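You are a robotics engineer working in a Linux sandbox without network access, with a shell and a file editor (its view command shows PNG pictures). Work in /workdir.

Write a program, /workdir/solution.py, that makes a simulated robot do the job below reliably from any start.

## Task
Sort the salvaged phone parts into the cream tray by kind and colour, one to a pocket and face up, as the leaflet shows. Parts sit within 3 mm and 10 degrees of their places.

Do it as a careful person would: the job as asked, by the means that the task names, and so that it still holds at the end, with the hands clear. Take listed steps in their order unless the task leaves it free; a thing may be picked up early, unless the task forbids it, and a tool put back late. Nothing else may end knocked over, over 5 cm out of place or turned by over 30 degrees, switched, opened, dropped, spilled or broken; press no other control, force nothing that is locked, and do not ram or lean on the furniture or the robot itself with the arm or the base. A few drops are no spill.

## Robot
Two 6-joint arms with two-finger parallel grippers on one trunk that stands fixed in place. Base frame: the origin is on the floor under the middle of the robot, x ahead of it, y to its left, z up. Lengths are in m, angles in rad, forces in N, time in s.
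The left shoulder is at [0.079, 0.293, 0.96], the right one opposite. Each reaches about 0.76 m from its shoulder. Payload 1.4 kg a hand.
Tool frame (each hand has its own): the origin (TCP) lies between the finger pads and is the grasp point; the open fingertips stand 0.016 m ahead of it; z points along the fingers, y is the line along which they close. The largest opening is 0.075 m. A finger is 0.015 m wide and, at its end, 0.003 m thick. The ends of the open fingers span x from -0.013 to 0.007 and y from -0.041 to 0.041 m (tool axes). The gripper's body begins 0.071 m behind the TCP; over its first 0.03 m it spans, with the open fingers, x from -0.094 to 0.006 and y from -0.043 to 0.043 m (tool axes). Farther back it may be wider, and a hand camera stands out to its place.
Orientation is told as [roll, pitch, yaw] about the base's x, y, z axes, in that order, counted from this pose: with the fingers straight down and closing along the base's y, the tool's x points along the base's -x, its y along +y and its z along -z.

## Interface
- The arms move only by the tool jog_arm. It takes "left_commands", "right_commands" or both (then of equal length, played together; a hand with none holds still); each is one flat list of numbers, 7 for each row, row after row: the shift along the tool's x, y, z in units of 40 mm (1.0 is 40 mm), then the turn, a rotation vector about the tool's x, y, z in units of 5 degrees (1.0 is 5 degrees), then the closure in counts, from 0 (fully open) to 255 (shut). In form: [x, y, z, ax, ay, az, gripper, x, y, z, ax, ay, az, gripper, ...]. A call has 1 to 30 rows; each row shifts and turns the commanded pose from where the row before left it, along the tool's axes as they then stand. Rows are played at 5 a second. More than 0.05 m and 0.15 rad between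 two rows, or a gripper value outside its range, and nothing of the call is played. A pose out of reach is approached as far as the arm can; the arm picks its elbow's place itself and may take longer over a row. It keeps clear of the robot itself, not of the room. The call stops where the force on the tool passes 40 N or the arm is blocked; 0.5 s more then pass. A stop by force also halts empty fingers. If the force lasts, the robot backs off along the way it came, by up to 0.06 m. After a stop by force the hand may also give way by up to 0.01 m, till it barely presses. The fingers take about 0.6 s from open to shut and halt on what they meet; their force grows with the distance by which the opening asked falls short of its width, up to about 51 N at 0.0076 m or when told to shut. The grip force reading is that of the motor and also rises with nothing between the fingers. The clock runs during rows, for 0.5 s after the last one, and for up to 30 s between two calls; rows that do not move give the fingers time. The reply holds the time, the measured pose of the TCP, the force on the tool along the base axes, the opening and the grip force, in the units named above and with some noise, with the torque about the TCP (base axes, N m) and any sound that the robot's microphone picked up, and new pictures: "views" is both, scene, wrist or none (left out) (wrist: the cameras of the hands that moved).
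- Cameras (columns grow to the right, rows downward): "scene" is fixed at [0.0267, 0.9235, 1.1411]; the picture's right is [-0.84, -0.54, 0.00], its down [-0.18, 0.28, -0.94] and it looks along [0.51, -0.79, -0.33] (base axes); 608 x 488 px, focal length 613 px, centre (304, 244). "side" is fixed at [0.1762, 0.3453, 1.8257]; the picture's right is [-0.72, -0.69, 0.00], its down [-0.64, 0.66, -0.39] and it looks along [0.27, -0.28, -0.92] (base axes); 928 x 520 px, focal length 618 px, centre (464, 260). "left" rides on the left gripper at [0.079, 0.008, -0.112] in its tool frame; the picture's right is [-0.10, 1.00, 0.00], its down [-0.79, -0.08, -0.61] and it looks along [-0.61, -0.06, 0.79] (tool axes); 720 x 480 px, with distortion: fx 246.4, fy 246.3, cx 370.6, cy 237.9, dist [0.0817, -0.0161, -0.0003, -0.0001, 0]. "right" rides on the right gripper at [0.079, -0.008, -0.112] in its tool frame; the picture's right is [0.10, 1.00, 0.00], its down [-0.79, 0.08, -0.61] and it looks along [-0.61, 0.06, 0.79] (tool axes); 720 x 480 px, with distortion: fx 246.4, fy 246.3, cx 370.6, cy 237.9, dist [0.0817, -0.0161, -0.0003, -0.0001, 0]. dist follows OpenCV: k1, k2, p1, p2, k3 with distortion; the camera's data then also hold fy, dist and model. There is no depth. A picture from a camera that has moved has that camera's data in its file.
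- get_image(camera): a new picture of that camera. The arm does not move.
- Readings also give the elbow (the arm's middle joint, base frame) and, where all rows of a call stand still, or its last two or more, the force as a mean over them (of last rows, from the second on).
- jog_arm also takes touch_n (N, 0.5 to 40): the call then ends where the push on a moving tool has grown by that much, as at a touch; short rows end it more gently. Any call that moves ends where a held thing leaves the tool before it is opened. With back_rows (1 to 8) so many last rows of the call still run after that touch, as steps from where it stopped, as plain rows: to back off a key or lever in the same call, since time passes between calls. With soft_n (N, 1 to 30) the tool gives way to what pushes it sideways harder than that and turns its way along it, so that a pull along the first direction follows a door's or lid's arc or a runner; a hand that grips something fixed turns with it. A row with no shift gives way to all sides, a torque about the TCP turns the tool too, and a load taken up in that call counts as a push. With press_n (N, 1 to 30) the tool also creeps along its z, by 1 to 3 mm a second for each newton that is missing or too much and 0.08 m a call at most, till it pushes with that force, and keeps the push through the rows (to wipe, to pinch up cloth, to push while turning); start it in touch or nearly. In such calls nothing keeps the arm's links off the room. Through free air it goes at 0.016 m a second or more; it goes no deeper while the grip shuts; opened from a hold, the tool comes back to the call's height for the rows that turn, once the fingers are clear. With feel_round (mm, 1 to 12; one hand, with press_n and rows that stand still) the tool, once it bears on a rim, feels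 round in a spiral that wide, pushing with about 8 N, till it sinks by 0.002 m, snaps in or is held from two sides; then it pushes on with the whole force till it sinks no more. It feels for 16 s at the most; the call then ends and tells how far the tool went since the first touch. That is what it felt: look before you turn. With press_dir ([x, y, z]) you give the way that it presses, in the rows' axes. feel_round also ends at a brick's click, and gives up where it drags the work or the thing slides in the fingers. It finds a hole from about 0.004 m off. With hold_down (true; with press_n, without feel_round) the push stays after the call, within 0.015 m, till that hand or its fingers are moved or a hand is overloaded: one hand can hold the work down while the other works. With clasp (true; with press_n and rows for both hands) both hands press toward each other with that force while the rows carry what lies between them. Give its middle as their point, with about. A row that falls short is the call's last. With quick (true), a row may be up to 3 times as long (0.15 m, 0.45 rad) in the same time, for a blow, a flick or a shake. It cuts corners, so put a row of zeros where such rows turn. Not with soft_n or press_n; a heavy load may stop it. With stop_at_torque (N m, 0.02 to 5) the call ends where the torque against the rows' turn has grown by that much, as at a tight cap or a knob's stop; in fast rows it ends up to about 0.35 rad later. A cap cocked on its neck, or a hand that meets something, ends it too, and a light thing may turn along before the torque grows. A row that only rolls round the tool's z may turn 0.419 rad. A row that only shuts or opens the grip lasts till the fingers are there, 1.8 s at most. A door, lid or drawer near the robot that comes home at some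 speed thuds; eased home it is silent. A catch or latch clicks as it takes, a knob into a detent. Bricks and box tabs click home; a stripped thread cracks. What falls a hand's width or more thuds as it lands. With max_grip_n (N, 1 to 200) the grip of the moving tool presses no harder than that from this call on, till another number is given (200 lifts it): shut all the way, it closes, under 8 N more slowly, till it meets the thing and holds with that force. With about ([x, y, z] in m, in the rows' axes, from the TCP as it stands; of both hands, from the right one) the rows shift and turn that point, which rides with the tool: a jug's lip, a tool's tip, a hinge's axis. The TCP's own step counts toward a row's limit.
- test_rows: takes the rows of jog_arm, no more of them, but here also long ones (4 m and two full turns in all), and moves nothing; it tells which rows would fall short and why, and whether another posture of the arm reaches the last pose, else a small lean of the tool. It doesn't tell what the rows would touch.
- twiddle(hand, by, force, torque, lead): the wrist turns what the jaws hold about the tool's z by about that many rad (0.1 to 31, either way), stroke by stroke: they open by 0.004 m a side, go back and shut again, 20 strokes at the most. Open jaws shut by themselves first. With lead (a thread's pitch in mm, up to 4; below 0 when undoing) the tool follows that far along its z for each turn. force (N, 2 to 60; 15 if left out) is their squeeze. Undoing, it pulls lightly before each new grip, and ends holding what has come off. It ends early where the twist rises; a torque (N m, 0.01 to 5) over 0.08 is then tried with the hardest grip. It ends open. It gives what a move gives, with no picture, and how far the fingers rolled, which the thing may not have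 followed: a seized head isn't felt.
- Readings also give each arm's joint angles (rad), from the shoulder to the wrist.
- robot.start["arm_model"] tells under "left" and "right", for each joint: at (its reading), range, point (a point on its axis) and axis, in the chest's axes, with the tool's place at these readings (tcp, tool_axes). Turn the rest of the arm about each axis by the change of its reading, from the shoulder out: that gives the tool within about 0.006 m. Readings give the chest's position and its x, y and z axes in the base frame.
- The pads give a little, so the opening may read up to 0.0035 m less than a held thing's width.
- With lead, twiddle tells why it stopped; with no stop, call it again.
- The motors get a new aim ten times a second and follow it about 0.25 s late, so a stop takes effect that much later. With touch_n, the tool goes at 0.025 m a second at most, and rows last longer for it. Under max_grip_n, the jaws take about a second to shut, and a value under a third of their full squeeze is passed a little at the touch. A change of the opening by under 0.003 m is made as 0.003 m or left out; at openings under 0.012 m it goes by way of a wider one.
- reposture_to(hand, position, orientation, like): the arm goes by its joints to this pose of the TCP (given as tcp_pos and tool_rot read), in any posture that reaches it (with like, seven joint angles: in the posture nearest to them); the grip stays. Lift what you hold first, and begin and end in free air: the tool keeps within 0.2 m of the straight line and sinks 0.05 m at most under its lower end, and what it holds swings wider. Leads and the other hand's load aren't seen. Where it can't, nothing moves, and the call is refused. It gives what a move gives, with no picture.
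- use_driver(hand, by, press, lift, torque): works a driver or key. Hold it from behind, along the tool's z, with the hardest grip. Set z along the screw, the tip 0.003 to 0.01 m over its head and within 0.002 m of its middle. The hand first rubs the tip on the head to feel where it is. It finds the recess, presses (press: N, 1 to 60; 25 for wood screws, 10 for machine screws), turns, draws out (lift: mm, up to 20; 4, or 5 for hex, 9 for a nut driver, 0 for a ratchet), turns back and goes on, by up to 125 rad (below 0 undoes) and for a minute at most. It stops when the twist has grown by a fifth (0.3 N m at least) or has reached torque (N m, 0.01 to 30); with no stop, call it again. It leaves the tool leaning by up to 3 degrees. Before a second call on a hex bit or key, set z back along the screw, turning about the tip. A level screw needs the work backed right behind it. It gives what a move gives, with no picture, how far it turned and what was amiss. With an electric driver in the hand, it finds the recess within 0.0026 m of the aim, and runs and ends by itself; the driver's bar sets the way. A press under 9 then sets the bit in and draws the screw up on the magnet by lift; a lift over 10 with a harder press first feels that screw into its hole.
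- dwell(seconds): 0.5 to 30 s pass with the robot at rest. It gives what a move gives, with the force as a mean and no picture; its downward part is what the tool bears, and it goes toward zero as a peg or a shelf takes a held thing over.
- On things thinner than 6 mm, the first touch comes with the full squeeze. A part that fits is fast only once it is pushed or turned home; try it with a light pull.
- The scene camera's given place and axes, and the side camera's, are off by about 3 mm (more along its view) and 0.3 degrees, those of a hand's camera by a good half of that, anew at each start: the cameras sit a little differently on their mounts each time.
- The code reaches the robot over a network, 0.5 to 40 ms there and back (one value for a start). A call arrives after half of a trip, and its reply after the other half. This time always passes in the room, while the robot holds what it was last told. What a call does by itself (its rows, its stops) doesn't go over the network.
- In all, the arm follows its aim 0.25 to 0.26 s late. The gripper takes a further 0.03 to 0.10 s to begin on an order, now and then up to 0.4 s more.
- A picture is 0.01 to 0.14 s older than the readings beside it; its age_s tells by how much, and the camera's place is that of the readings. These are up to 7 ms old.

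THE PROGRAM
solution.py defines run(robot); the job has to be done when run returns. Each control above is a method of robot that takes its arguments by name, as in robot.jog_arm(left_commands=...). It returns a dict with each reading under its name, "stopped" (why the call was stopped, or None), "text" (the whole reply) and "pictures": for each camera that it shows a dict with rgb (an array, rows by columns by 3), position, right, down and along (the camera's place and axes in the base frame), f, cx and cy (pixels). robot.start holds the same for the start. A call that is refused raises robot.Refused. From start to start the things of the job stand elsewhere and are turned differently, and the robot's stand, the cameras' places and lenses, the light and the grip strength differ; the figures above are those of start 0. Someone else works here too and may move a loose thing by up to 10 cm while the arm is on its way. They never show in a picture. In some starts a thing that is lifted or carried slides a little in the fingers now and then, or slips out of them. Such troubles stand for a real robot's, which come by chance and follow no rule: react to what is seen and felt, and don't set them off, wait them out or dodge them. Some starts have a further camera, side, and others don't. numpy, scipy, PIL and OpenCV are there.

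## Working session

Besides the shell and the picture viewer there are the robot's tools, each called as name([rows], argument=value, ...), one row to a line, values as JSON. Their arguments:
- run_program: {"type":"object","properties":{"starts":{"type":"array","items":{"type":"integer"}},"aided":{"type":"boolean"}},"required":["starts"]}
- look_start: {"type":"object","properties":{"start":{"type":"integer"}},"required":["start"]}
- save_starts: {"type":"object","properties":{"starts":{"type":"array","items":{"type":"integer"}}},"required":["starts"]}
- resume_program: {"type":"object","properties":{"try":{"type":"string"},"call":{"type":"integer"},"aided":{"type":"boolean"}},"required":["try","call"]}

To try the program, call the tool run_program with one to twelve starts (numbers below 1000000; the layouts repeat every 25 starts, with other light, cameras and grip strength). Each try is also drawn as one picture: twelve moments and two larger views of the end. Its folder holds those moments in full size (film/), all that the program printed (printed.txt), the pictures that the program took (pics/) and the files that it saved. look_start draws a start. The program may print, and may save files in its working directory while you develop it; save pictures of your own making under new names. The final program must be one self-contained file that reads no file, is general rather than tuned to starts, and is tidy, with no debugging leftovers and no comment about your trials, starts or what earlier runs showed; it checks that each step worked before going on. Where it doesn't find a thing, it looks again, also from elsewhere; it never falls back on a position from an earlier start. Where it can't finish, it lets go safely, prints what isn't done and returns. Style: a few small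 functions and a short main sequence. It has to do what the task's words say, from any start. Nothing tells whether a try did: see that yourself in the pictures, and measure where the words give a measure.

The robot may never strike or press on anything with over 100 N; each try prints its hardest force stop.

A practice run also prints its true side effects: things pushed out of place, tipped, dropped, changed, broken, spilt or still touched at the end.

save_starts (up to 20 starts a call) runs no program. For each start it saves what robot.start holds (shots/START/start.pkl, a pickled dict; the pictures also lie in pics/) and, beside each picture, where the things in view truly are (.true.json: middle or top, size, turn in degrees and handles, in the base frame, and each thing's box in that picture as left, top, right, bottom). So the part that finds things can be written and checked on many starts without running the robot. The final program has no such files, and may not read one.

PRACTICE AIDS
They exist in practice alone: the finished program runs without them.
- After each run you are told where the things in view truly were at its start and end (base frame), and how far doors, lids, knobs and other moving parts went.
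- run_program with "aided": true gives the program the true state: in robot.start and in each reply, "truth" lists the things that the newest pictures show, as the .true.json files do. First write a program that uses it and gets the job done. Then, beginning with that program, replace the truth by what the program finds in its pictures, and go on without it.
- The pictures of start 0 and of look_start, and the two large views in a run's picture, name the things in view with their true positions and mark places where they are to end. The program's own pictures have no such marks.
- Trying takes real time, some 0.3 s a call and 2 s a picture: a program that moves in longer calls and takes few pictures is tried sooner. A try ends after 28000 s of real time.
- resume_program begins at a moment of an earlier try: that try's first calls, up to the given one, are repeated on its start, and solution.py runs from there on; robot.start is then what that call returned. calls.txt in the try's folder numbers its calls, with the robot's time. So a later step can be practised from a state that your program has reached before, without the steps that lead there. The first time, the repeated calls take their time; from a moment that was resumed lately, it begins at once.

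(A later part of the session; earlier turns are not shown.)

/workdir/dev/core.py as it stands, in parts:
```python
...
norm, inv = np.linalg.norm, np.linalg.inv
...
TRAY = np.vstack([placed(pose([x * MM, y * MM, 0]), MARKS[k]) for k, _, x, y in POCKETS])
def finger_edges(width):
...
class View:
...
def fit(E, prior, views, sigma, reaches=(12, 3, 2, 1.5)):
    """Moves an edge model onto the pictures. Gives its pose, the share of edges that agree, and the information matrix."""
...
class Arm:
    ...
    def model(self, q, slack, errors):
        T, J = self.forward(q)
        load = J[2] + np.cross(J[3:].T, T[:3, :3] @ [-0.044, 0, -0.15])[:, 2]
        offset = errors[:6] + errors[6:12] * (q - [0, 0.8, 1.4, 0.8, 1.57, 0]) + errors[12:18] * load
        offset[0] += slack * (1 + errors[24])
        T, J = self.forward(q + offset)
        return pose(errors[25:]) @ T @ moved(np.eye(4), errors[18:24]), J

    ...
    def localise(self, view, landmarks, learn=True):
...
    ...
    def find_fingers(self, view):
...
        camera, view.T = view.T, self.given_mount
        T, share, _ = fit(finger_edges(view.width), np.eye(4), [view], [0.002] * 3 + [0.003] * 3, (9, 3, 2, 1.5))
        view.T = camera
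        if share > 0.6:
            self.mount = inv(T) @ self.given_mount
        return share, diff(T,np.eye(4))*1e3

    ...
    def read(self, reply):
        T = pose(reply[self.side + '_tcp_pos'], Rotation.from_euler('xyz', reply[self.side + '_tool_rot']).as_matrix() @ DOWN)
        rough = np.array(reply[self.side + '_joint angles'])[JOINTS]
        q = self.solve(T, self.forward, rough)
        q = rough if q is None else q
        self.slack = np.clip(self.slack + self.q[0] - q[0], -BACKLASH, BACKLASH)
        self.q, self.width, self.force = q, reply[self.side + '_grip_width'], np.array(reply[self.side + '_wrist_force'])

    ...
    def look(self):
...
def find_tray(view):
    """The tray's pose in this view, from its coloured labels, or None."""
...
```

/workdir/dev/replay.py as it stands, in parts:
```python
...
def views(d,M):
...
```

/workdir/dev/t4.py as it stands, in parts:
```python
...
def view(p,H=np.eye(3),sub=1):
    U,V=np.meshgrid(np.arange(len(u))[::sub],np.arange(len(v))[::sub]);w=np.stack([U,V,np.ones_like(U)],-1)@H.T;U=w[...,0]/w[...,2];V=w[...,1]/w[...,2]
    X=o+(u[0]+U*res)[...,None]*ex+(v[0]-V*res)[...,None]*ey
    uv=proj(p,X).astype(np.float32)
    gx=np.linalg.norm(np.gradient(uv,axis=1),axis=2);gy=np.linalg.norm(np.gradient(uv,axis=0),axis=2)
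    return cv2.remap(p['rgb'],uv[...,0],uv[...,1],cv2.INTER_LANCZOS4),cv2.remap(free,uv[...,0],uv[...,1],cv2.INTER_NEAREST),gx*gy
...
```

```bash
cd /workdir/dev; python - <<'E'
s=open('core.py').read()
s=s.replace("""        camera, view.T = view.T, self.given_mount
        T, share, _ = fit(finger_edges(view.width), np.eye(4), [view], [0.002] * 3 + [0.003] * 3, (9, 3, 2, 1.5))
        view.T = camera
""","""        bare = View(view.lens, None, view.width)
        bare.T = self.given_mount
        T, share, _ = fit(finger_edges(view.width), np.eye(4), [bare], [0.002] * 3 + [0.003] * 3, (9, 3, 2, 1.5))
""")
open('core.py','w').write(s)
E
cat > b4.py <<'E'
import core,sys,time,pickle
from core import *
from replay import *
np.set_printoptions(precision=1,suppress=True,linewidth=200)
def old():
    class R: pass
    r=R();r.start,LOG=pickle.load(open('/workdir/runs/006_start2/log.pkl','rb'));A={h:Arm(r,h) for h in('left','right')};V=[]
    for l in LOG:
        a=A[l['h']];a.read(l['o'])
        if l['h'] in l['o']['pictures']:
            r.get_image=lambda camera:l['o'];v=a.look();v.tag=l['tag'];V.append(v)
    V.sort(key=lambda v:v.tag!='tray');return r,A,[v for v in V if v.tag!='grip']
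if __name__=='__main__':
  D=[views(d,core) for d in('012_start25','012_start26')]+[old()]
  for name,off,sl,gr,tt,tr in[('a',.04,.015,.02,.005,.04),('b',.015,.003,.02,.005,.04),('c',.015,1e-5,.02,.005,.04),('d',.015,.003,1e-5,.005,.04),('e',.015,1e-5,1e-5,.005,.04)]:
    I=[];R=[]
    for r,A,V in D:
      for h,a in A.items():
        a.errors=np.r_[np.zeros(25),0,0,-0.727];a.doubt=np.diag(np.r_[[off]*6,[sl]*6,[gr]*6,[tt]*3,[tr]*3,0.4,.2,.2,.005]**2)
        W=[v for v in V if v.arm is a];f=a.find_fingers(W[0])
        if name=='a': print(f,a.find_fingers(W[1]))
        for k,v in enumerate(W):
            v.T=a.model(v.q,v.slack,a.errors)[0]@a.mount;ok=k>0 and a.localise(v,TRAY)
            if ok and k>4: I.append(v.innov);R.append(v.res)
            if not ok:
                T=find_tray(v)
                if T is not None: v.T=inv(T)@v.T;ok=a.localise(v,TRAY)
        if name in'ab': print(h,a.errors*1e3)
    print(name,len(I),np.sqrt(np.mean(np.square(I),0))*1e3,np.abs(I).max(0)*1e3,np.sqrt(np.mean(np.square(R),0))*1e3)
E
python b4.py
```

```text
(np.float64(0.8498536045713663), array([-1.5, -0.6, -2. , -1.3, -2.3,  0.6])) (np.float64(0.8439616737386777), array([-1.6, -0.6, -1.9, -1.5, -2.9,  0.8]))
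left [  -2.8   23.6  -40.5  -44.8    3.     3.8   -7.8   -3.7   -5.9   -7.6    0.7   -8.7    0.     2.     8.4  -11.     0.     0.    -0.9    7.3  -11.2   -1.2  -12.3   16.9 -306.3 -552.4 -119.2 -736.3]
(np.float64(0.8601720947968796), array([-1.1, -0.2,  0.4,  0.7, -2.3, -0.3])) (np.float64(0.8596841335346495), array([-1.1, -0.2,  0.4,  0.6, -2.3, -0.2]))
right [   1.5    8.1  -15.5   34.8    7.4   27.1   -0.5    9.2    4.4   -6.   -11.3   -0.8    0.     2.7   -0.6  -13.5   -0.3    0.    -1.1    0.3   -2.3    7.2  -23.1  -14.4  -98.3 -526.  -111.  -730.2]
(np.float64(0.8497144545666317), array([-2.9,  0.8,  1.1,  1.5, -3.2, -0.9])) (np.float64(0.8249902888552553), array([-2.9,  0.9,  1.2,  1.7, -3. , -0.8]))
left [  -5.2   -1.3    1.9   24.   -10.6  -16.3    5.7    6.5    1.4   -4.9   -9.6    6.4    0.     0.2   -2.6   -5.3   -0.3   -0.    -5.5   -2.2   -1.8   -2.5  -17.    25.1 -187.3 -529.1   -7.  -729.1]
(np.float64(0.9055727139018851), array([ 0.7, -3.2, -0. ,  2.6, -2.7, -1.2])) (np.float64(0.9058133711600571), array([ 0.7, -3.2, -0. ,  2.7, -2.7, -1.2]))
right [   3.9   46.1  -78.5  -29.3  -19.8   20.2  -19.1   -7.4   -7.9  -22.4    8.8  -20.     0.    -6.4    3.   -20.5    0.3   -0.    -1.1    1.   -16.8   18.8  -20.8   24.  -197.2 -555.4  -16.8 -740.5]
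(np.float64(0.8936411241512965), array([ 0.3, -1.2, -0.3, -0.6, -2.8,  0.3])) (np.float64(0.8985172642878736), array([ 0.4, -1.2, -0.5, -0.8, -2.7,  0.4]))
left [  -3.   -20.9   17.6   15.     9.8  -10.7    3.5   -1.2   -3.7   -8.1    5.8   -3.6    0.   -28.5   -7.9  -17.2   -0.1   -0.2    1.6    1.2    0.5    3.3  -10.5   29.1 -350.6 -469.7  -62.9 -726.3]
(np.float64(0.8983232915083934), array([-0.3,  0.7,  1.5,  3. , -3. , -1.5])) (np.float64(0.8690840286824107), array([-0.3,  0.7,  1.4,  2.9, -2.9, -1.6]))
right [  -2.    -4.     2.3  -21.   -16.7    7.6    0.7   -7.5   -4.4   -5.6   -4.7   -2.1    0.   -17.    -8.    -3.7   -0.2   -0.     0.3    1.5    0.1    4.4  -25.2   -2.5 -279.5 -482.5  -63.6 -723.8]
a 79 [1.8 1.  1.2 5.1 4.5 2.9] [10.7  5.3  3.1 19.8 13.7 12.1] [0.6 0.5 0.7 3.5 2.6 1.7]
left [  -3.     9.   -34.   -38.3    3.3    3.5   -2.8    0.5   -1.9   -1.7    0.2   -2.4    0.   -10.5   18.3  -12.1    0.1    0.    -1.5    6.3  -12.7   -0.6  -14.1   16.6 -324.1 -551.  -118.4 -740.8]
right [   2.6    6.7   -6.1   22.7    8.1    4.7   -0.4    2.9    1.4   -2.7   -1.6   -0.2    0.    -4.3    6.1  -16.9   -1.     0.    -0.3    1.7   -3.7    7.   -21.3    8.5  -81.3 -525.1 -111.8 -728.9]
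left [  -4.1    2.7    3.2   13.   -10.4   -4.     2.     1.2    0.8   -0.9   -0.9    1.6    0.    -6.2   -1.4   -6.5   -0.6   -0.    -4.6   -2.2   -2.8   -2.6  -14.9   36.3 -104.8 -529.5   -6.3 -726.9]
right [  -0.8   14.2  -38.6  -33.9   -1.1    1.    -0.7   -0.    -2.9   -2.6    0.3   -0.7    0.   -17.4    6.6  -10.6    0.2    0.     1.1   -1.5   -7.    -2.8  -26.7   38.7  -18.  -547.    -8.5 -733.1]
left [  -3.1  -16.8   13.1   13.1    9.5   -5.4    2.8    0.3   -1.5   -5.4    3.3   -3.6    0.   -23.8  -24.7  -33.2    1.7   -0.2    1.5    1.5    0.8    3.   -10.6   34.7 -337.  -470.   -63.  -725.4]
right [  -1.3   -3.    -3.2  -17.1  -17.1    2.     0.7   -1.5   -0.3   -2.7   -1.1   -1.4    0.   -14.   -15.8  -10.2   -0.7    0.    -0.2    1.6    0.     4.8  -25.     3.4 -285.5 -483.   -63.8 -724.9]
b 78 [1.1 1.1 1.1 5.2 4.  3. ] [ 4.8  5.1  3.1 17.4 12.6 14.8] [0.5 0.4 0.7 3.6 2.6 1.9]
c 77 [1.1 0.9 1.1 5.2 4.3 2.5] [ 4.8  5.1  3.1 16.6 11.1  6.9] [0.5 0.4 0.7 3.7 2.8 2.1]
d 77 [1.1 0.9 1.1 5.2 4.2 2.5] [ 4.8  5.1  3.1 17.4 11.9  9.8] [0.5 0.4 0.7 3.6 2.6 1.7]
e 77 [1.1 1.  1.1 5.3 4.7 2.6] [ 4.7  5.1  3.1 17.  11.3  6.8] [0.6 0.4 0.8 3.7 3.2 2.2]
```

```bash
cd /workdir; ls; ls dev runs; cat dev/core.py
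```

```text
dev
pics
runs
shots
solution.py
start0
dev:
__pycache__
a1.py
a2.py
a3.py
a4.py
a5.py
a6.py
a7.py
allviews.pkl
allviews2.pkl
b1.py
b2.py
b3.py
b4.py
core.py
edge.py
geo.py
jarm.py
kin.py
leaf.png
log.py
m1.png
m2.png
mask_left.png
mask_right.png
mont.py
replay.py
rot.py
t1.py
t10.py
t11.py
t12.py
t13.py
t2.py
t3.py
t4.py
t5.py
t6.py
t7.py
t8.py
t9.py
trayviews.pkl
truth.py
x_survey.py
xarm.py

runs:
003_start2
004_start2
005_start12
006_start2
007_start2
008_start2
009_start2
010_start2
011_start2
012_start25
012_start26
import cv2
import numpy as np
from scipy.optimize import least_squares
from scipy.spatial.transform import Rotation

MM = 1e-3
TABLE = -0.007
JOINTS = [0, 1, 3, 4, 5, 6]
DOWN = np.diag([-1.0, 1.0, -1.0])
norm, inv = np.linalg.norm, np.linalg.inv


def turn(v):
    return Rotation.from_rotvec(v).as_matrix()


def pose(p, R=np.eye(3)):
    T = np.eye(4)
    T[:3, :3], T[:3, 3] = R, p
    return T


def apply(T, P):
    return P @ T[:3, :3].T + T[:3, 3]


def moved(T, d):
    return pose(T[:3, 3] + d[:3], turn(d[3:]) @ T[:3, :3])


def diff(A, B):
    return np.r_[(A - B)[:3, 3], Rotation.from_matrix(A[:3, :3] @ B[:3, :3].T).as_rotvec()]


def rect(u0, u1, l0, l1):
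    return np.array([(u0, l0), (u1, l0), (u1, l1), (u0, l1)], float)


def disc(r, u=0, l=0, n=16):
    a = np.arange(n) * 2 * np.pi / n
    return np.c_[u + r * np.cos(a), l + r * np.sin(a)]


def edges(poly, z, depth=0, line=0, step=2.5):
    """Edge points of a polygon in mm: place, tangent, depth of the side below, 1 for a printed line."""
    rows = []
    for a, b in zip(poly, np.roll(poly, -1, 0)):
        n = max(1, int(norm(b - a) / step))
        for i in range(n):
            rows.append([*(a + (b - a) * (i + 0.5) / n) * MM, z * MM, *(b - a) / norm(b - a), 0, depth * MM, line])
    return np.array(rows)


def placed(T, E):
    return np.c_[apply(T, E[:, :3]), E[:, 3:6] @ T[:3, :3].T, E[:, 6:]]


POCKETS = ([('board', c, x, y) for c, y in (('blue', 100.3), ('green', 0), ('black', -100.3)) for x in (86.9, 47.8)]
           + [('holder', c, x, y) for c, x in (('red', -7.35), ('yellow', -42.45), ('purple', -77.55)) for y in (-65.2, -124.35)]
           + [('bezel', 'silver', x, y) for x in (-17.4, -68.55) for y in (43.1, -3.05)]
           + [('module', 'silver', x, y) for x in (-17.4, -68.55) for y in (135.5, 97.3)])
MARKS = {'board': edges(rect(-5.72, 5.72, -10.95, 10.95), 0, step=3.7), 'holder': edges(rect(-3.8, 3.8, -8.95, 8.95), 0, step=3.5),
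         'bezel': edges(disc(7.44), 0, line=1), 'module': edges(disc(2.8), 0, line=1)}
TRAY = np.vstack([placed(pose([x * MM, y * MM, 0]), MARKS[k]) for k, _, x, y in POCKETS])


def finger_edges(width):
    lines = np.array([[(-11, 0.05, 9.3), (-26, 0.45, -7.5)], [(6.3, 3.9, 9), (6.3, 7.6, -11)], [(6.3, 10.3, -19), (6.3, 19.6, -41)]]) * MM
    rows = []
    for side in (1, -1):
        for a, b in (lines + [0, width / 2, 0]) * [1, side, 1]:
            rows += [[*(a + (b - a) * t), *(b - a) / norm(b - a), 0, 0] for t in np.linspace(0, 1, 12)]
    return np.array(rows)


def gripper_hulls(width):
    finger = np.array([(7, 0, 16), (7, 4, 16), (-8, 0, 15), (7, 9, -14), (-30, 0, -14)]) * MM
    root = np.array([(7, 0, -14), (7, 9, -14), (-30, 0, -14), (7, 26, -57), (7, 26, -75), (-60, 0, -45), (-60, 0, -75), (7, 0, -75)]) * MM
    body = np.array([(x, y, z) for x in (7, -94) for y in (-46, 46) for z in (-70, -100)]) * MM
    return [(h + [0, width / 2, 0]) * [1, s, 1] for h in (finger, root) for s in (1, -1)] + [body]


class View:
    def __init__(self, picture, mount, width):
        self.lens, self.rgb, self.width = picture, picture['rgb'], width
        axes = np.array([picture[k] for k in ('right', 'down', 'along')]).T
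        self.T = self.read = pose(picture['position'], Rotation.from_matrix(axes).as_matrix())
        self.img = cv2.GaussianBlur(self.rgb.astype(np.float32), (0, 0), 0.6)
        self.free = np.ones(self.rgb.shape[:2], np.uint8)
        if mount is not None:
            self.mask(mount)

    def mask(self, mount):
        for hull in gripper_hulls(self.width):
            cv2.fillConvexPoly(self.free, cv2.convexHull(self.pixels(hull, mount).round().astype(np.int32)), 0)
        self.free = cv2.erode(self.free, np.ones((5, 5)))

    def pixels(self, P, T=None):
        T = self.T if T is None else T
        q = (P - T[:3, 3]) @ T[:3, :3]
        x, y = np.moveaxis(q[..., :2] / np.maximum(q[..., 2:], 1e-3), -1, 0)
        k1, k2, p1, p2, _ = self.lens['dist']
        r2 = np.minimum(x * x + y * y, 3.6)
        d = 1 + k1 * r2 + k2 * r2 * r2
        x, y = x * d + 2 * p1 * x * y + p2 * (r2 + 2 * x * x), y * d + p1 * (r2 + 2 * y * y) + 2 * p2 * x * y
        return np.stack([self.lens['f'] * x + self.lens['cx'], self.lens['fy'] * y + self.lens['cy']], -1)

    def profiles(self, E, T, shifts):
        """Edge strength across each visible model edge, and how far a change of T shifts that edge."""
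        P, t = E[:, :3].copy(), E[:, 3:6]
        facing = ((apply(inv(T), self.T[:3, 3]) - P) * np.cross(t, [0, 0, 1])).sum(1) > 0
        P[:, 2] -= facing * E[:, 6]
        P = apply(T, P)
        uv = self.pixels(P)
        D = np.stack([self.pixels(P + step) - uv for step in np.eye(3) * 1e-5], 2) * 1e5
        n = np.einsum('ijk,ik->ij', D, t @ T[:3, :3].T)[:, ::-1] * [1, -1]
        n /= norm(n, axis=1, keepdims=True) + 1e-12
        g = np.einsum('ij,ijk->ik', n, D)
        across = np.arange(shifts[0] - 2, shifts[-1] + 2.1, 0.5)
        colours = sample(self.img, uv[:, None] + across[:, None] * n[:, None])
        step = norm(colours[:, 5:-3] - colours[:, 3:-5], axis=2)
        line = (colours[:, 8:] + colours[:, :-8] - 2 * colours[:, 4:-4]).mean(2)
        seen = sample(self.free, uv[None])[0] > 0
        return np.where(E[:, 7:] > 0, np.maximum(line, 0), step)[seen], np.c_[g, np.cross(P - T[:3, 3], g)][seen]


def sample(img, uv):
    uv = uv.astype(np.float32)
    return cv2.remap(img, uv[..., 0], uv[..., 1], cv2.INTER_CUBIC if img.dtype == np.float32 else cv2.INTER_NEAREST)


def search(S, J, shifts, sigma):
    """The change of pose, sampled within about sigma, that puts the most edges on strong ones."""
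    S, best, dice = S / (S + 30), np.zeros(6), np.random.default_rng(0)
    for spread in (1.3, 0.5, 0.25, 0.12):
        D = best + dice.normal(size=(800, 6)) * sigma * spread
        D[0] = best
        k = np.clip((D @ J.T - shifts[0]) * 2 + 0.5, 0, len(shifts) - 1).astype(int)
        best = D[(S[np.arange(len(S)), k].mean(1) - 0.002 * ((D / sigma) ** 2).sum(1)).argmax()]
    return best


def nearest_peaks(S, shifts):
    peaks = np.where((S[:, 1:-1] >= S[:, 2:]) & (S[:, 1:-1] > S[:, :-2]), S[:, 1:-1], 0)
    i, k = np.arange(len(S)), (peaks * np.exp(-(shifts[1:-1] / shifts[-1]) ** 2)).argmax(1)
    a, b, c = S[i, k], S[i, k + 1], S[i, k + 2]
    return shifts[k + 1] + 0.25 * np.clip((a - c) / np.minimum(a - 2 * b + c, -1e-6), -1, 1), np.clip((peaks[i, k] - 6) / 14, 0, 1)


def fit(E, prior, views, sigma, reaches=(12, 3, 2, 1.5)):
    """Moves an edge model onto the pictures. Gives its pose, the share of edges that agree, and the information matrix."""
    T, sigma = prior, np.array(sigma)
    stiffness = np.diag(sigma ** -2)
    for reach in reaches:
        shifts = np.arange(-reach, reach + 0.1, 0.5)
        S, J = (np.vstack(a) for a in zip(*[view.profiles(E, T, shifts) for view in views]))
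        if len(S) < 8:
            return prior, 0, np.zeros((6, 6))
        if reach > 4:
            T = moved(T, search(S, J, shifts, sigma))
            continue
        e, weight = nearest_peaks(S, shifts)
        d = np.zeros(6)
        for scale in (0.6, 0.4, 0.3, 0.25):
            w = weight / (1 + ((e - J @ d) / (scale * reach)) ** 2) ** 2 / 0.5 ** 2
            H = J.T @ (w[:, None] * J)
            d = np.linalg.solve(H + stiffness, J.T @ (w * e) - stiffness @ diff(T, prior))
        T = moved(T, d)
    return T, (weight * np.exp(-((e - J @ d) / 0.7) ** 2)).sum() / max(len(S), 20), H


# ---------------------------------------------------------------- arms

TIP = np.array([0.007, 0, 0.016])
LAG_UP, LAG_DOWN = np.array([6, 15, 9, 6, 6, 7]) * MM, np.array([6, 21, 9, 8, 6, 7]) * MM
BACKLASH = 0.0033
ERROR_SIGMA = np.r_[[0.04] * 6, [0.015] * 6, [0.02] * 6, [0.002] * 3, [0.005] * 3, 0.4, 0.2, 0.2, 0.005]
MODEL_NOISE = np.diag(np.square([0.0006] * 3 + [0.002] * 3))


def hand(tip, yaw=0.0, lean=0.0):
    R = turn([0, 0, yaw]) @ turn([0, -lean, 0]) @ DOWN
    return pose(np.asarray(tip) - R @ TIP, R)


class Arm:
    def __init__(self, robot, side):
        self.robot, self.side, self.sign = robot, side, 1 if side == 'left' else -1
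        model = robot.start['arm_model'][side]
        chest = pose(robot.start['chest position'], Rotation.from_matrix(np.array(robot.start['chest axes']).T).as_matrix())
        self.zero, self.limits = np.array(model['at'])[JOINTS], np.array(model['range'])[JOINTS]
        self.points, self.axes = apply(chest, np.array(model['point'])[JOINTS]), np.array(model['axis'])[JOINTS] @ chest[:3, :3].T
        self.axes /= norm(self.axes, axis=1, keepdims=True)
        self.tool = chest @ pose(model['tcp'], Rotation.from_matrix(np.array(model['tool_axes']).T).as_matrix())
        self.errors, self.doubt = np.r_[np.zeros(25), 0, 0, -0.727], np.diag(ERROR_SIGMA ** 2)
        self.fix, self.slack, self.opening, self.q = np.eye(4), 0.0, 0.075, self.zero
        self.read(robot.start)
        self.aim = self.q
        self.mount = self.given_mount = inv(self.forward(self.q)[0]) @ View(robot.start['pictures'][side], None, 0).T

    def forward(self, q):
        T, axes, points = np.eye(4), [], []
        for R, axis, point in zip(turn(self.axes * (q - self.zero)[:, None]), self.axes, self.points):
            axes.append(T[:3, :3] @ axis)
            points.append(apply(T, point))
            T = T @ pose(point - R @ point, R)
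        T = T @ self.tool
        return T, np.hstack([np.cross(axes, T[:3, 3] - points), axes]).T

    def solve(self, T, place, q):
        for _ in range(25):
            F, J = place(q)
            e = diff(T, F)
            if abs(e).max() < 2e-5:
                return q
            d = np.linalg.solve(J.T @ J + 1e-6 * np.eye(6), J.T @ e)
            q = np.clip(q + d / max(1, abs(d).max() / 0.5), *self.limits.T)

    def model(self, q, slack, errors):
        T, J = self.forward(q)
        load = J[2] + np.cross(J[3:].T, T[:3, :3] @ [-0.044, 0, -0.15])[:, 2]
        offset = errors[:6] + errors[6:12] * (q - [0, 0.8, 1.4, 0.8, 1.57, 0]) + errors[12:18] * load
        offset[0] += slack * (1 + errors[24])
        T, J = self.forward(q + offset)
        return pose(errors[25:]) @ T @ moved(np.eye(4), errors[18:24]), J

    def true(self, q):
        T, J = self.model(q, self.slack, self.errors)
        return self.fix @ T, J

    @property
    def T(self):
        return self.true(self.q)[0]

    @property
    def shoulder(self):
        return self.points[0] + self.errors[25:]

    def learn(self, view, T, H):
        """Updates the arm's reading errors from a picture that showed the hand at T, with information H."""
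        noise, errors = inv(H + np.eye(6)) + MODEL_NOISE, self.errors
        for _ in range(4):
            F = self.model(view.q, view.slack, errors)[0]
            J = np.array([diff(self.model(view.q, view.slack, errors + d)[0], F) * 1e5 for d in np.eye(28) * 1e-5]).T
            gain = self.doubt @ J.T @ inv(J @ self.doubt @ J.T + noise)
            before, errors = errors, self.errors + gain @ (diff(T, F) + J @ (errors - self.errors))
            if abs(errors - before).max() < 0.005:
                break
        self.errors, self.doubt = errors, self.doubt - gain @ J @ self.doubt

    def localise(self, view, landmarks, learn=True):
        """Sets the view's camera pose from the arm's readings and the landmarks in it. True if they were seen."""
        centre = pose((view.T @ inv(self.mount))[:3, 3])
        T, share, H = fit(placed(inv(centre), landmarks), centre, [view], [0.0025] * 3 + [0.008] * 3, (10, 5, 3, 2, 1.5))
        seen = centre @ inv(T) @ view.T @ inv(self.mount)
        view.share, view.innov = share, diff(seen, view.T @ inv(self.mount))
        if share > 0.5 and learn:
            self.learn(view, seen, H)
        F = self.model(view.q, view.slack, self.errors)[0]
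        T = moved(F, np.linalg.solve(H + inv(MODEL_NOISE) / 2, H @ diff(seen, F)) * (share > 0.5))
        view.T, self.fix = T @ self.mount, T @ inv(F)
        view.res = diff(T, F)
        return share > 0.5

    def find_fingers(self, view):
        """Sets where the camera sits on the hand, from the outlines of the open fingers."""
        bare = View(view.lens, None, view.width)
        bare.T = self.given_mount
        T, share, _ = fit(finger_edges(view.width), np.eye(4), [bare], [0.002] * 3 + [0.003] * 3, (9, 3, 2, 1.5))
        if share > 0.6:
            self.mount = inv(T) @ self.given_mount
        return share, diff(T,np.eye(4))*1e3

    def joints(self, T):
        """The readings at which the hand is truly at T, or None if it is out of easy reach."""
        dx, dy = (T[:3, 3] - self.shoulder)[:2]
        azimuth = self.axes[0, 2] * np.arctan2(dy, dx)
        q = self.solve(T, self.true, np.array([azimuth, 0.8, 1.4, 0.8, 1.57, 0]))
        if q is not None and q[2] > 0.3 and (q > self.limits[:, 0] + 0.04).all() and (q < self.limits[:, 1] - 0.04).all():
            return q

    def read(self, reply):
        T = pose(reply[self.side + '_tcp_pos'], Rotation.from_euler('xyz', reply[self.side + '_tool_rot']).as_matrix() @ DOWN)
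        rough = np.array(reply[self.side + '_joint angles'])[JOINTS]
        q = self.solve(T, self.forward, rough)
        q = rough if q is None else q
        self.slack = np.clip(self.slack + self.q[0] - q[0], -BACKLASH, BACKLASH)
        self.q, self.width, self.force = q, reply[self.side + '_grip_width'], np.array(reply[self.side + '_wrist_force'])

    def drive(self, aim, **options):
        """Moves the commanded pose in a straight line to that of the joint angles aim. False if the arm was stopped."""
        A, B = self.forward(self.aim)[0], self.forward(aim)[0]
        n = int(max(norm((B - A)[:3, 3]) / 0.035, abs(aim - self.aim).sum() / 0.14)) + 1
        path = [pose(A[:3, 3] + (B - A)[:3, 3] * s, self.forward(self.aim + (aim - self.aim) * s)[0][:3, :3]) for s in np.linspace(0, 1, n + 1)]
        steps = [diff(inv(a) @ b, np.eye(4)) / ([0.04] * 3 + [np.radians(5)] * 3) for a, b in zip(path, path[1:] + [B])]
        closure = 255 * (1 - self.opening / 0.075)
        for i in range(0, len(steps), 30):
            rows = [float(v) for step in steps[i:i + 30] for v in (*step, closure)]
            reply = self.robot.jog_arm(**{self.side + '_commands': rows}, views='none', **options)
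            self.read(reply)
            if reply['stopped']:
                self.aim = self.q
                return False
        self.aim = aim
        return True

    def step(self, change):
        """Turns the joints by change, allowing for their friction."""
        way = np.sign(change) * (abs(change) > 0.0015)
        lag = (LAG_UP - LAG_DOWN + way * (LAG_UP + LAG_DOWN)) / 2
        done = self.drive(self.q + change + lag)
        if done:
            self.aim = self.aim + 0.5 * abs(way) * (self.q + lag - self.aim)
        return done

    def go(self, T, within=0.01, tries=12):
        for _ in range(tries):
            q = self.joints(T)
            if q is None or not self.step(q - self.q):
                return False
            if norm(diff(T, self.T)[:3]) < within:
                return True
        return False

    def look(self):
        reply = self.robot.get_image(camera=self.side)
        view = View(reply['pictures'][self.side], self.mount, self.width)
        q = self.solve(view.read @ inv(self.given_mount), self.forward, self.q)
        view.arm, view.q, view.slack = self, self.q if q is None else q, self.slack
        view.T = self.model(view.q, view.slack, self.errors)[0] @ self.mount
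        return view


# ---------------------------------------------------------------- finding the tray

LABEL_TINTS = {'blue': (-1.1, -0.6, -0.1), 'green': (-1, -0.4, -1), 'black': (-1.4, -1.3, -1.2),
               'red': (-0.2, -1.3, -1.1), 'yellow': (0, -0.2, -0.8), 'purple': (-0.5, -0.9, -0.1)}


def find_tray(view):
    """The tray's pose in this view, from its coloured labels, or None."""
    tint = np.log((view.img + 8) / (cv2.medianBlur(view.rgb, 41) + 8.0))
    count, blobs, stats, centres = cv2.connectedComponentsWithStats((tint.min(2) < -0.45) * view.free)
    pairs = []
    for i in range(1, count):
        if 15 < stats[i, 4] < 1500:
            colour = np.median(tint[blobs == i], 0)
            name = min(LABEL_TINTS, key=lambda c: norm(colour / norm(colour) - LABEL_TINTS[c] / norm(LABEL_TINTS[c])))
            pairs += [(x * MM, y * MM, 0, *centres[i]) for _, c, x, y in POCKETS if c == name]
    if len(pairs) < 10:
        return None
    P, uv = np.hsplit(np.array(pairs), [3])
    K = np.array([[view.lens['f'], 0, view.lens['cx']], [0, view.lens['fy'], view.lens['cy']], [0, 0, 1]])
    dice, best = np.random.default_rng(0), (4, None)
    for _ in range(3000):
        pick = dice.choice(len(P), 3, replace=False)
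        for r, t in zip(*cv2.solveP3P(P[pick], uv[pick], K, np.array(view.lens['dist']), cv2.SOLVEPNP_AP3P)[1:]):
            if np.isfinite(r).all():
                T = view.T @ pose(t.ravel(), turn(r.ravel()))
                if np.trace(T[:3, :3]) > 2.96 and abs(T[2, 3]) < 0.06:
                    best = max(best, (np.exp(-((view.pixels(apply(T, P)) - uv) ** 2).sum(1) / 9).sum(), T), key=lambda b: b[0])
    if best[1] is not None:
        T, share, H = fit(TRAY, best[1], [view], [0.002] * 3 + [0.01] * 3, (6, 3, 2, 1.5))
        return T if share > 0.5 else None
```

```bash
cd /workdir; for f in x_survey.py log.py replay.py mont.py geo.py truth.py b4.py; do echo "#### $f"; cat dev/$f; done
```

```text
#### x_survey.py


def run(robot):
    np.set_printoptions(precision=1,suppress=True,linewidth=200)
    L,R=arms=[Arm(robot,s) for s in('left','right')]
    def park(a): a.go(hand([0.27,0.45*a.sign,0.93]))
    for a in arms:
        T=a.T;T[2,3]=max(T[2,3],0.93);a.go(T);park(a)
    tray=None
    for a in arms:
        for x,y,z in((0.42,0.14*a.sign+0.05,0.9),(0.40,0.05,0.84)):
            a.go(hand([x,y,z]));v=a.look();T=find_tray(v);print(a.side,None if T is None else diff(T,np.eye(4))*1e3)
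            if tray is None and T is not None: tray=T[:3,3]
        park(a)
    for a,ys in((L,(0.38,0.2,0.03)),(R,(-0.44,-0.26,-0.08))):
        for k,y in enumerate(ys):
            for x,z in((-0.14,0.79),(-0.04,0.79),(0.04,0.82))[::(-1)**k]:
                for lean in np.arange(0,0.7,0.05):
                    T=hand([tray[0]+x,tray[1]+y,z],0,lean)
                    if a.joints(T) is not None and (x<0 or lean>0.15): break
                ok=a.go(T);a.look()
                if not ok: print('fail',a.side,x,y,lean)
        park(a)
#### log.py


class Recorder:
    def __init__(s,robot):
        s.r=robot;s.start=robot.start;s.Refused=robot.Refused;s.log=[]
    def __getattr__(s,name):
        def call(**k):
            o=getattr(s.r,name)(**k)
            s.log.append((name,k,{**o,'pictures':{c:{a:b for a,b in p.items() if a!='rgb'} for c,p in o.get('pictures',{}).items()}}))
            return o
        return call
    def save(s):
        import pickle
        pickle.dump((s.start,s.log),open('log.pkl','wb'))
_run=run
def run(robot):
    r=Recorder(robot)
    try: _run(r)
    finally: r.save()
#### replay.py
import pickle,glob,cv2,numpy as np
class Replay:
    class Refused(Exception): pass
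    def __init__(s,d):
        s.d=d=glob.glob(f'/workdir/runs/{d}')[-1] if not d.startswith('/') else d
        s.start,s.log=pickle.load(open(d+'/log.pkl','rb'));s.i=0;s.files={};n=0
        F=sorted(glob.glob(d+'/pics/*.png'),key=lambda f:int(f.split('/')[-1].split('_')[0]));F=[f for f in F if '/000_' not in f]
        for i,(name,k,o) in enumerate(s.log):
            for c in o['pictures']: s.files[i,c]=F[n] if n<len(F) else None;n+=1
    def reply(s,i):
        name,k,o=s.log[i];return {**o,'pictures':{c:{**p,'rgb':np.ascontiguousarray(cv2.imread(s.files[i,c])[...,::-1])} for c,p in o['pictures'].items()}}
    def __getattr__(s,name):
        def call(**k):
            if s.i>=len(s.log) or s.log[s.i][0]!=name: raise RuntimeError(f'replay diverged at {s.i}')
            s.i+=1;return s.reply(s.i-1)
        return call
def views(d,M):
    r=Replay(d);A={h:M.Arm(r,h) for h in('left','right')};V=[]
    for i,(name,k,o) in enumerate(r.log):
        if name=='get_image': r.i=i;V.append(A[k['camera']].look());V[-1].i=i
        elif name=='jog_arm':
            for h in A:
                if h+'_commands' in k: A[h].read(o)
    return r,A,V
#### mont.py
import sys,cv2,numpy as np
def mont(ims,cols,out,scale=1):
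    ims=[cv2.resize(i,None,fx=scale,fy=scale,interpolation=cv2.INTER_AREA if scale<1 else cv2.INTER_CUBIC) for i in ims]
    h=max(i.shape[0] for i in ims);w=max(i.shape[1] for i in ims)
    rows=(len(ims)+cols-1)//cols
    M=np.zeros((rows*h,cols*w,3),np.uint8)
    for k,i in enumerate(ims):
        if i.ndim==2: i=np.dstack([i]*3)
        M[k//cols*h:k//cols*h+i.shape[0],k%cols*w:k%cols*w+i.shape[1]]=i
    cv2.imwrite(out,M)
if __name__=='__main__':
    out=sys.argv[1];cols=int(sys.argv[2]);sc=float(sys.argv[3])
    mont([cv2.imread(f) for f in sys.argv[4:]],cols,out,sc)
#### geo.py
import numpy as np,cv2,pickle
from scipy.spatial.transform import Rotation as Rot
def camR(p): return np.array([p['right'],p['down'],p['along']],float).T
def proj(p,X,R=None,c=None):
    R=camR(p) if R is None else R; c=np.array(p['position']) if c is None else c
    q=(X-c)@R
    z=np.maximum(q[...,2],1e-6)
    x,y=q[...,0]/z,q[...,1]/z
    if 'dist' in p:
        k1,k2,p1,p2,_=p['dist'];r2=np.minimum(x*x+y*y,3.6)
        d=1+k1*r2+k2*r2*r2
        x,y=x*d+2*p1*x*y+p2*(r2+2*x*x),y*d+p1*(r2+2*y*y)+2*p2*x*y
    return np.stack([p['f']*x+p['cx'],p.get('fy',p['f'])*y+p['cy']],-1)
def ortho(p,x0,x1,y0,y1,z,res,R=None,c=None):
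    xs=np.arange(x1,x0,-res);ys=np.arange(y1,y0,-res)
    X=np.stack(np.broadcast_arrays(xs[:,None],ys[None,:],z),-1)
    uv=proj(p,X,R,c).astype(np.float32)
    return cv2.remap(p['rgb'],uv[...,0],uv[...,1],cv2.INTER_CUBIC)
def start(s): return pickle.load(open(f'/workdir/shots/{s}/start.pkl','rb'))
#### truth.py
import json,glob
import numpy as np
def things(s):
    out={}
    for f in glob.glob(f'/workdir/shots/{s}/pics/*.true.json'):
        for t in json.load(open(f))['things']:
            out[(t['name'],tuple(t['centre']))]=t
    return list(out.values())
if __name__=='__main__':
  for s in range(25):
    T=things(s)
    import collections
    print(s,collections.Counter(t['name'] for t in T))
    if s<3:
        for t in sorted(T,key=lambda t:(t['name'],t['centre'])): print('   ',{k:v for k,v in t.items() if k!='box'})
    else:
        print('   ',[(t['centre'],t['yaw']) for t in T if t['name']=='camera module'])
#### b4.py
import core,sys,time,pickle
from core import *
from replay import *
np.set_printoptions(precision=1,suppress=True,linewidth=200)
def old():
    class R: pass
    r=R();r.start,LOG=pickle.load(open('/workdir/runs/006_start2/log.pkl','rb'));A={h:Arm(r,h) for h in('left','right')};V=[]
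    for l in LOG:
        a=A[l['h']];a.read(l['o'])
        if l['h'] in l['o']['pictures']:
            r.get_image=lambda camera:l['o'];v=a.look();v.tag=l['tag'];V.append(v)
    V.sort(key=lambda v:v.tag!='tray');return r,A,[v for v in V if v.tag!='grip']
if __name__=='__main__':
  D=[views(d,core) for d in('012_start25','012_start26')]+[old()]
  for name,off,sl,gr,tt,tr in[('a',.04,.015,.02,.005,.04),('b',.015,.003,.02,.005,.04),('c',.015,1e-5,.02,.005,.04),('d',.015,.003,1e-5,.005,.04),('e',.015,1e-5,1e-5,.005,.04)]:
    I=[];R=[]
    for r,A,V in D:
      for h,a in A.items():
        a.errors=np.r_[np.zeros(25),0,0,-0.727];a.doubt=np.diag(np.r_[[off]*6,[sl]*6,[gr]*6,[tt]*3,[tr]*3,0.4,.2,.2,.005]**2)
        W=[v for v in V if v.arm is a];f=a.find_fingers(W[0])
        if name=='a': print(f,a.find_fingers(W[1]))
        for k,v in enumerate(W):
            v.T=a.model(v.q,v.slack,a.errors)[0]@a.mount;ok=k>0 and a.localise(v,TRAY)
            if ok and k>4: I.append(v.innov);R.append(v.res)
            if not ok:
                T=find_tray(v)
                if T is not None: v.T=inv(T)@v.T;ok=a.localise(v,TRAY)
        if name in'ab': print(h,a.errors*1e3)
    print(name,len(I),np.sqrt(np.mean(np.square(I),0))*1e3,np.abs(I).max(0)*1e3,np.sqrt(np.mean(np.square(R),0))*1e3)
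```

View /workdir/start0/pics/000_side.png

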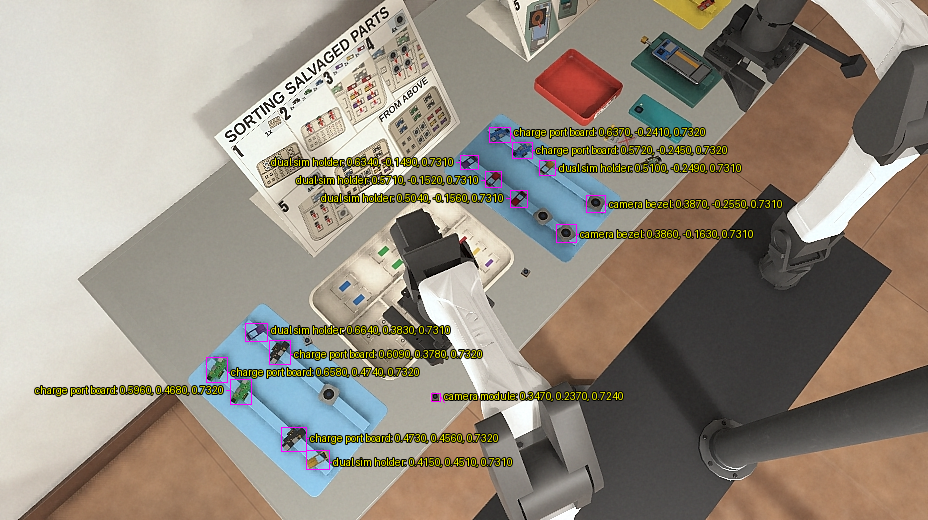

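```bash
cd /workdir; ls runs/012_start25/pics; python dev/mont.py dev/m1.png 3 0.75 $(ls runs/012_start25/pics/*.png | grep -v 000_ | sed -n '5,13p')
```

```text
000_left.json
000_left.png
000_right.json
000_right.png
000_scene.json
000_scene.png
000_side.json
000_side.png
007_left.json
007_left.png
009_left.json
009_left.png
014_right.json
014_right.png
015_right.json
015_right.png
019_left.json
019_left.png
022_left.json
022_left.png
024_left.json
024_left.png
027_left.json
027_left.png
030_left.json
030_left.png
032_left.json
032_left.png
035_left.json
035_left.png
037_left.json
037_left.png
043_left.json
043_left.png
048_right.json
048_right.png
051_right.json
051_right.png
053_right.json
053_right.png
057_right.json
057_right.png
059_right.json
059_right.png
061_right.json
061_right.png
064_right.json
064_right.png
067_right.json
067_right.png
069_right.json
069_right.png
```

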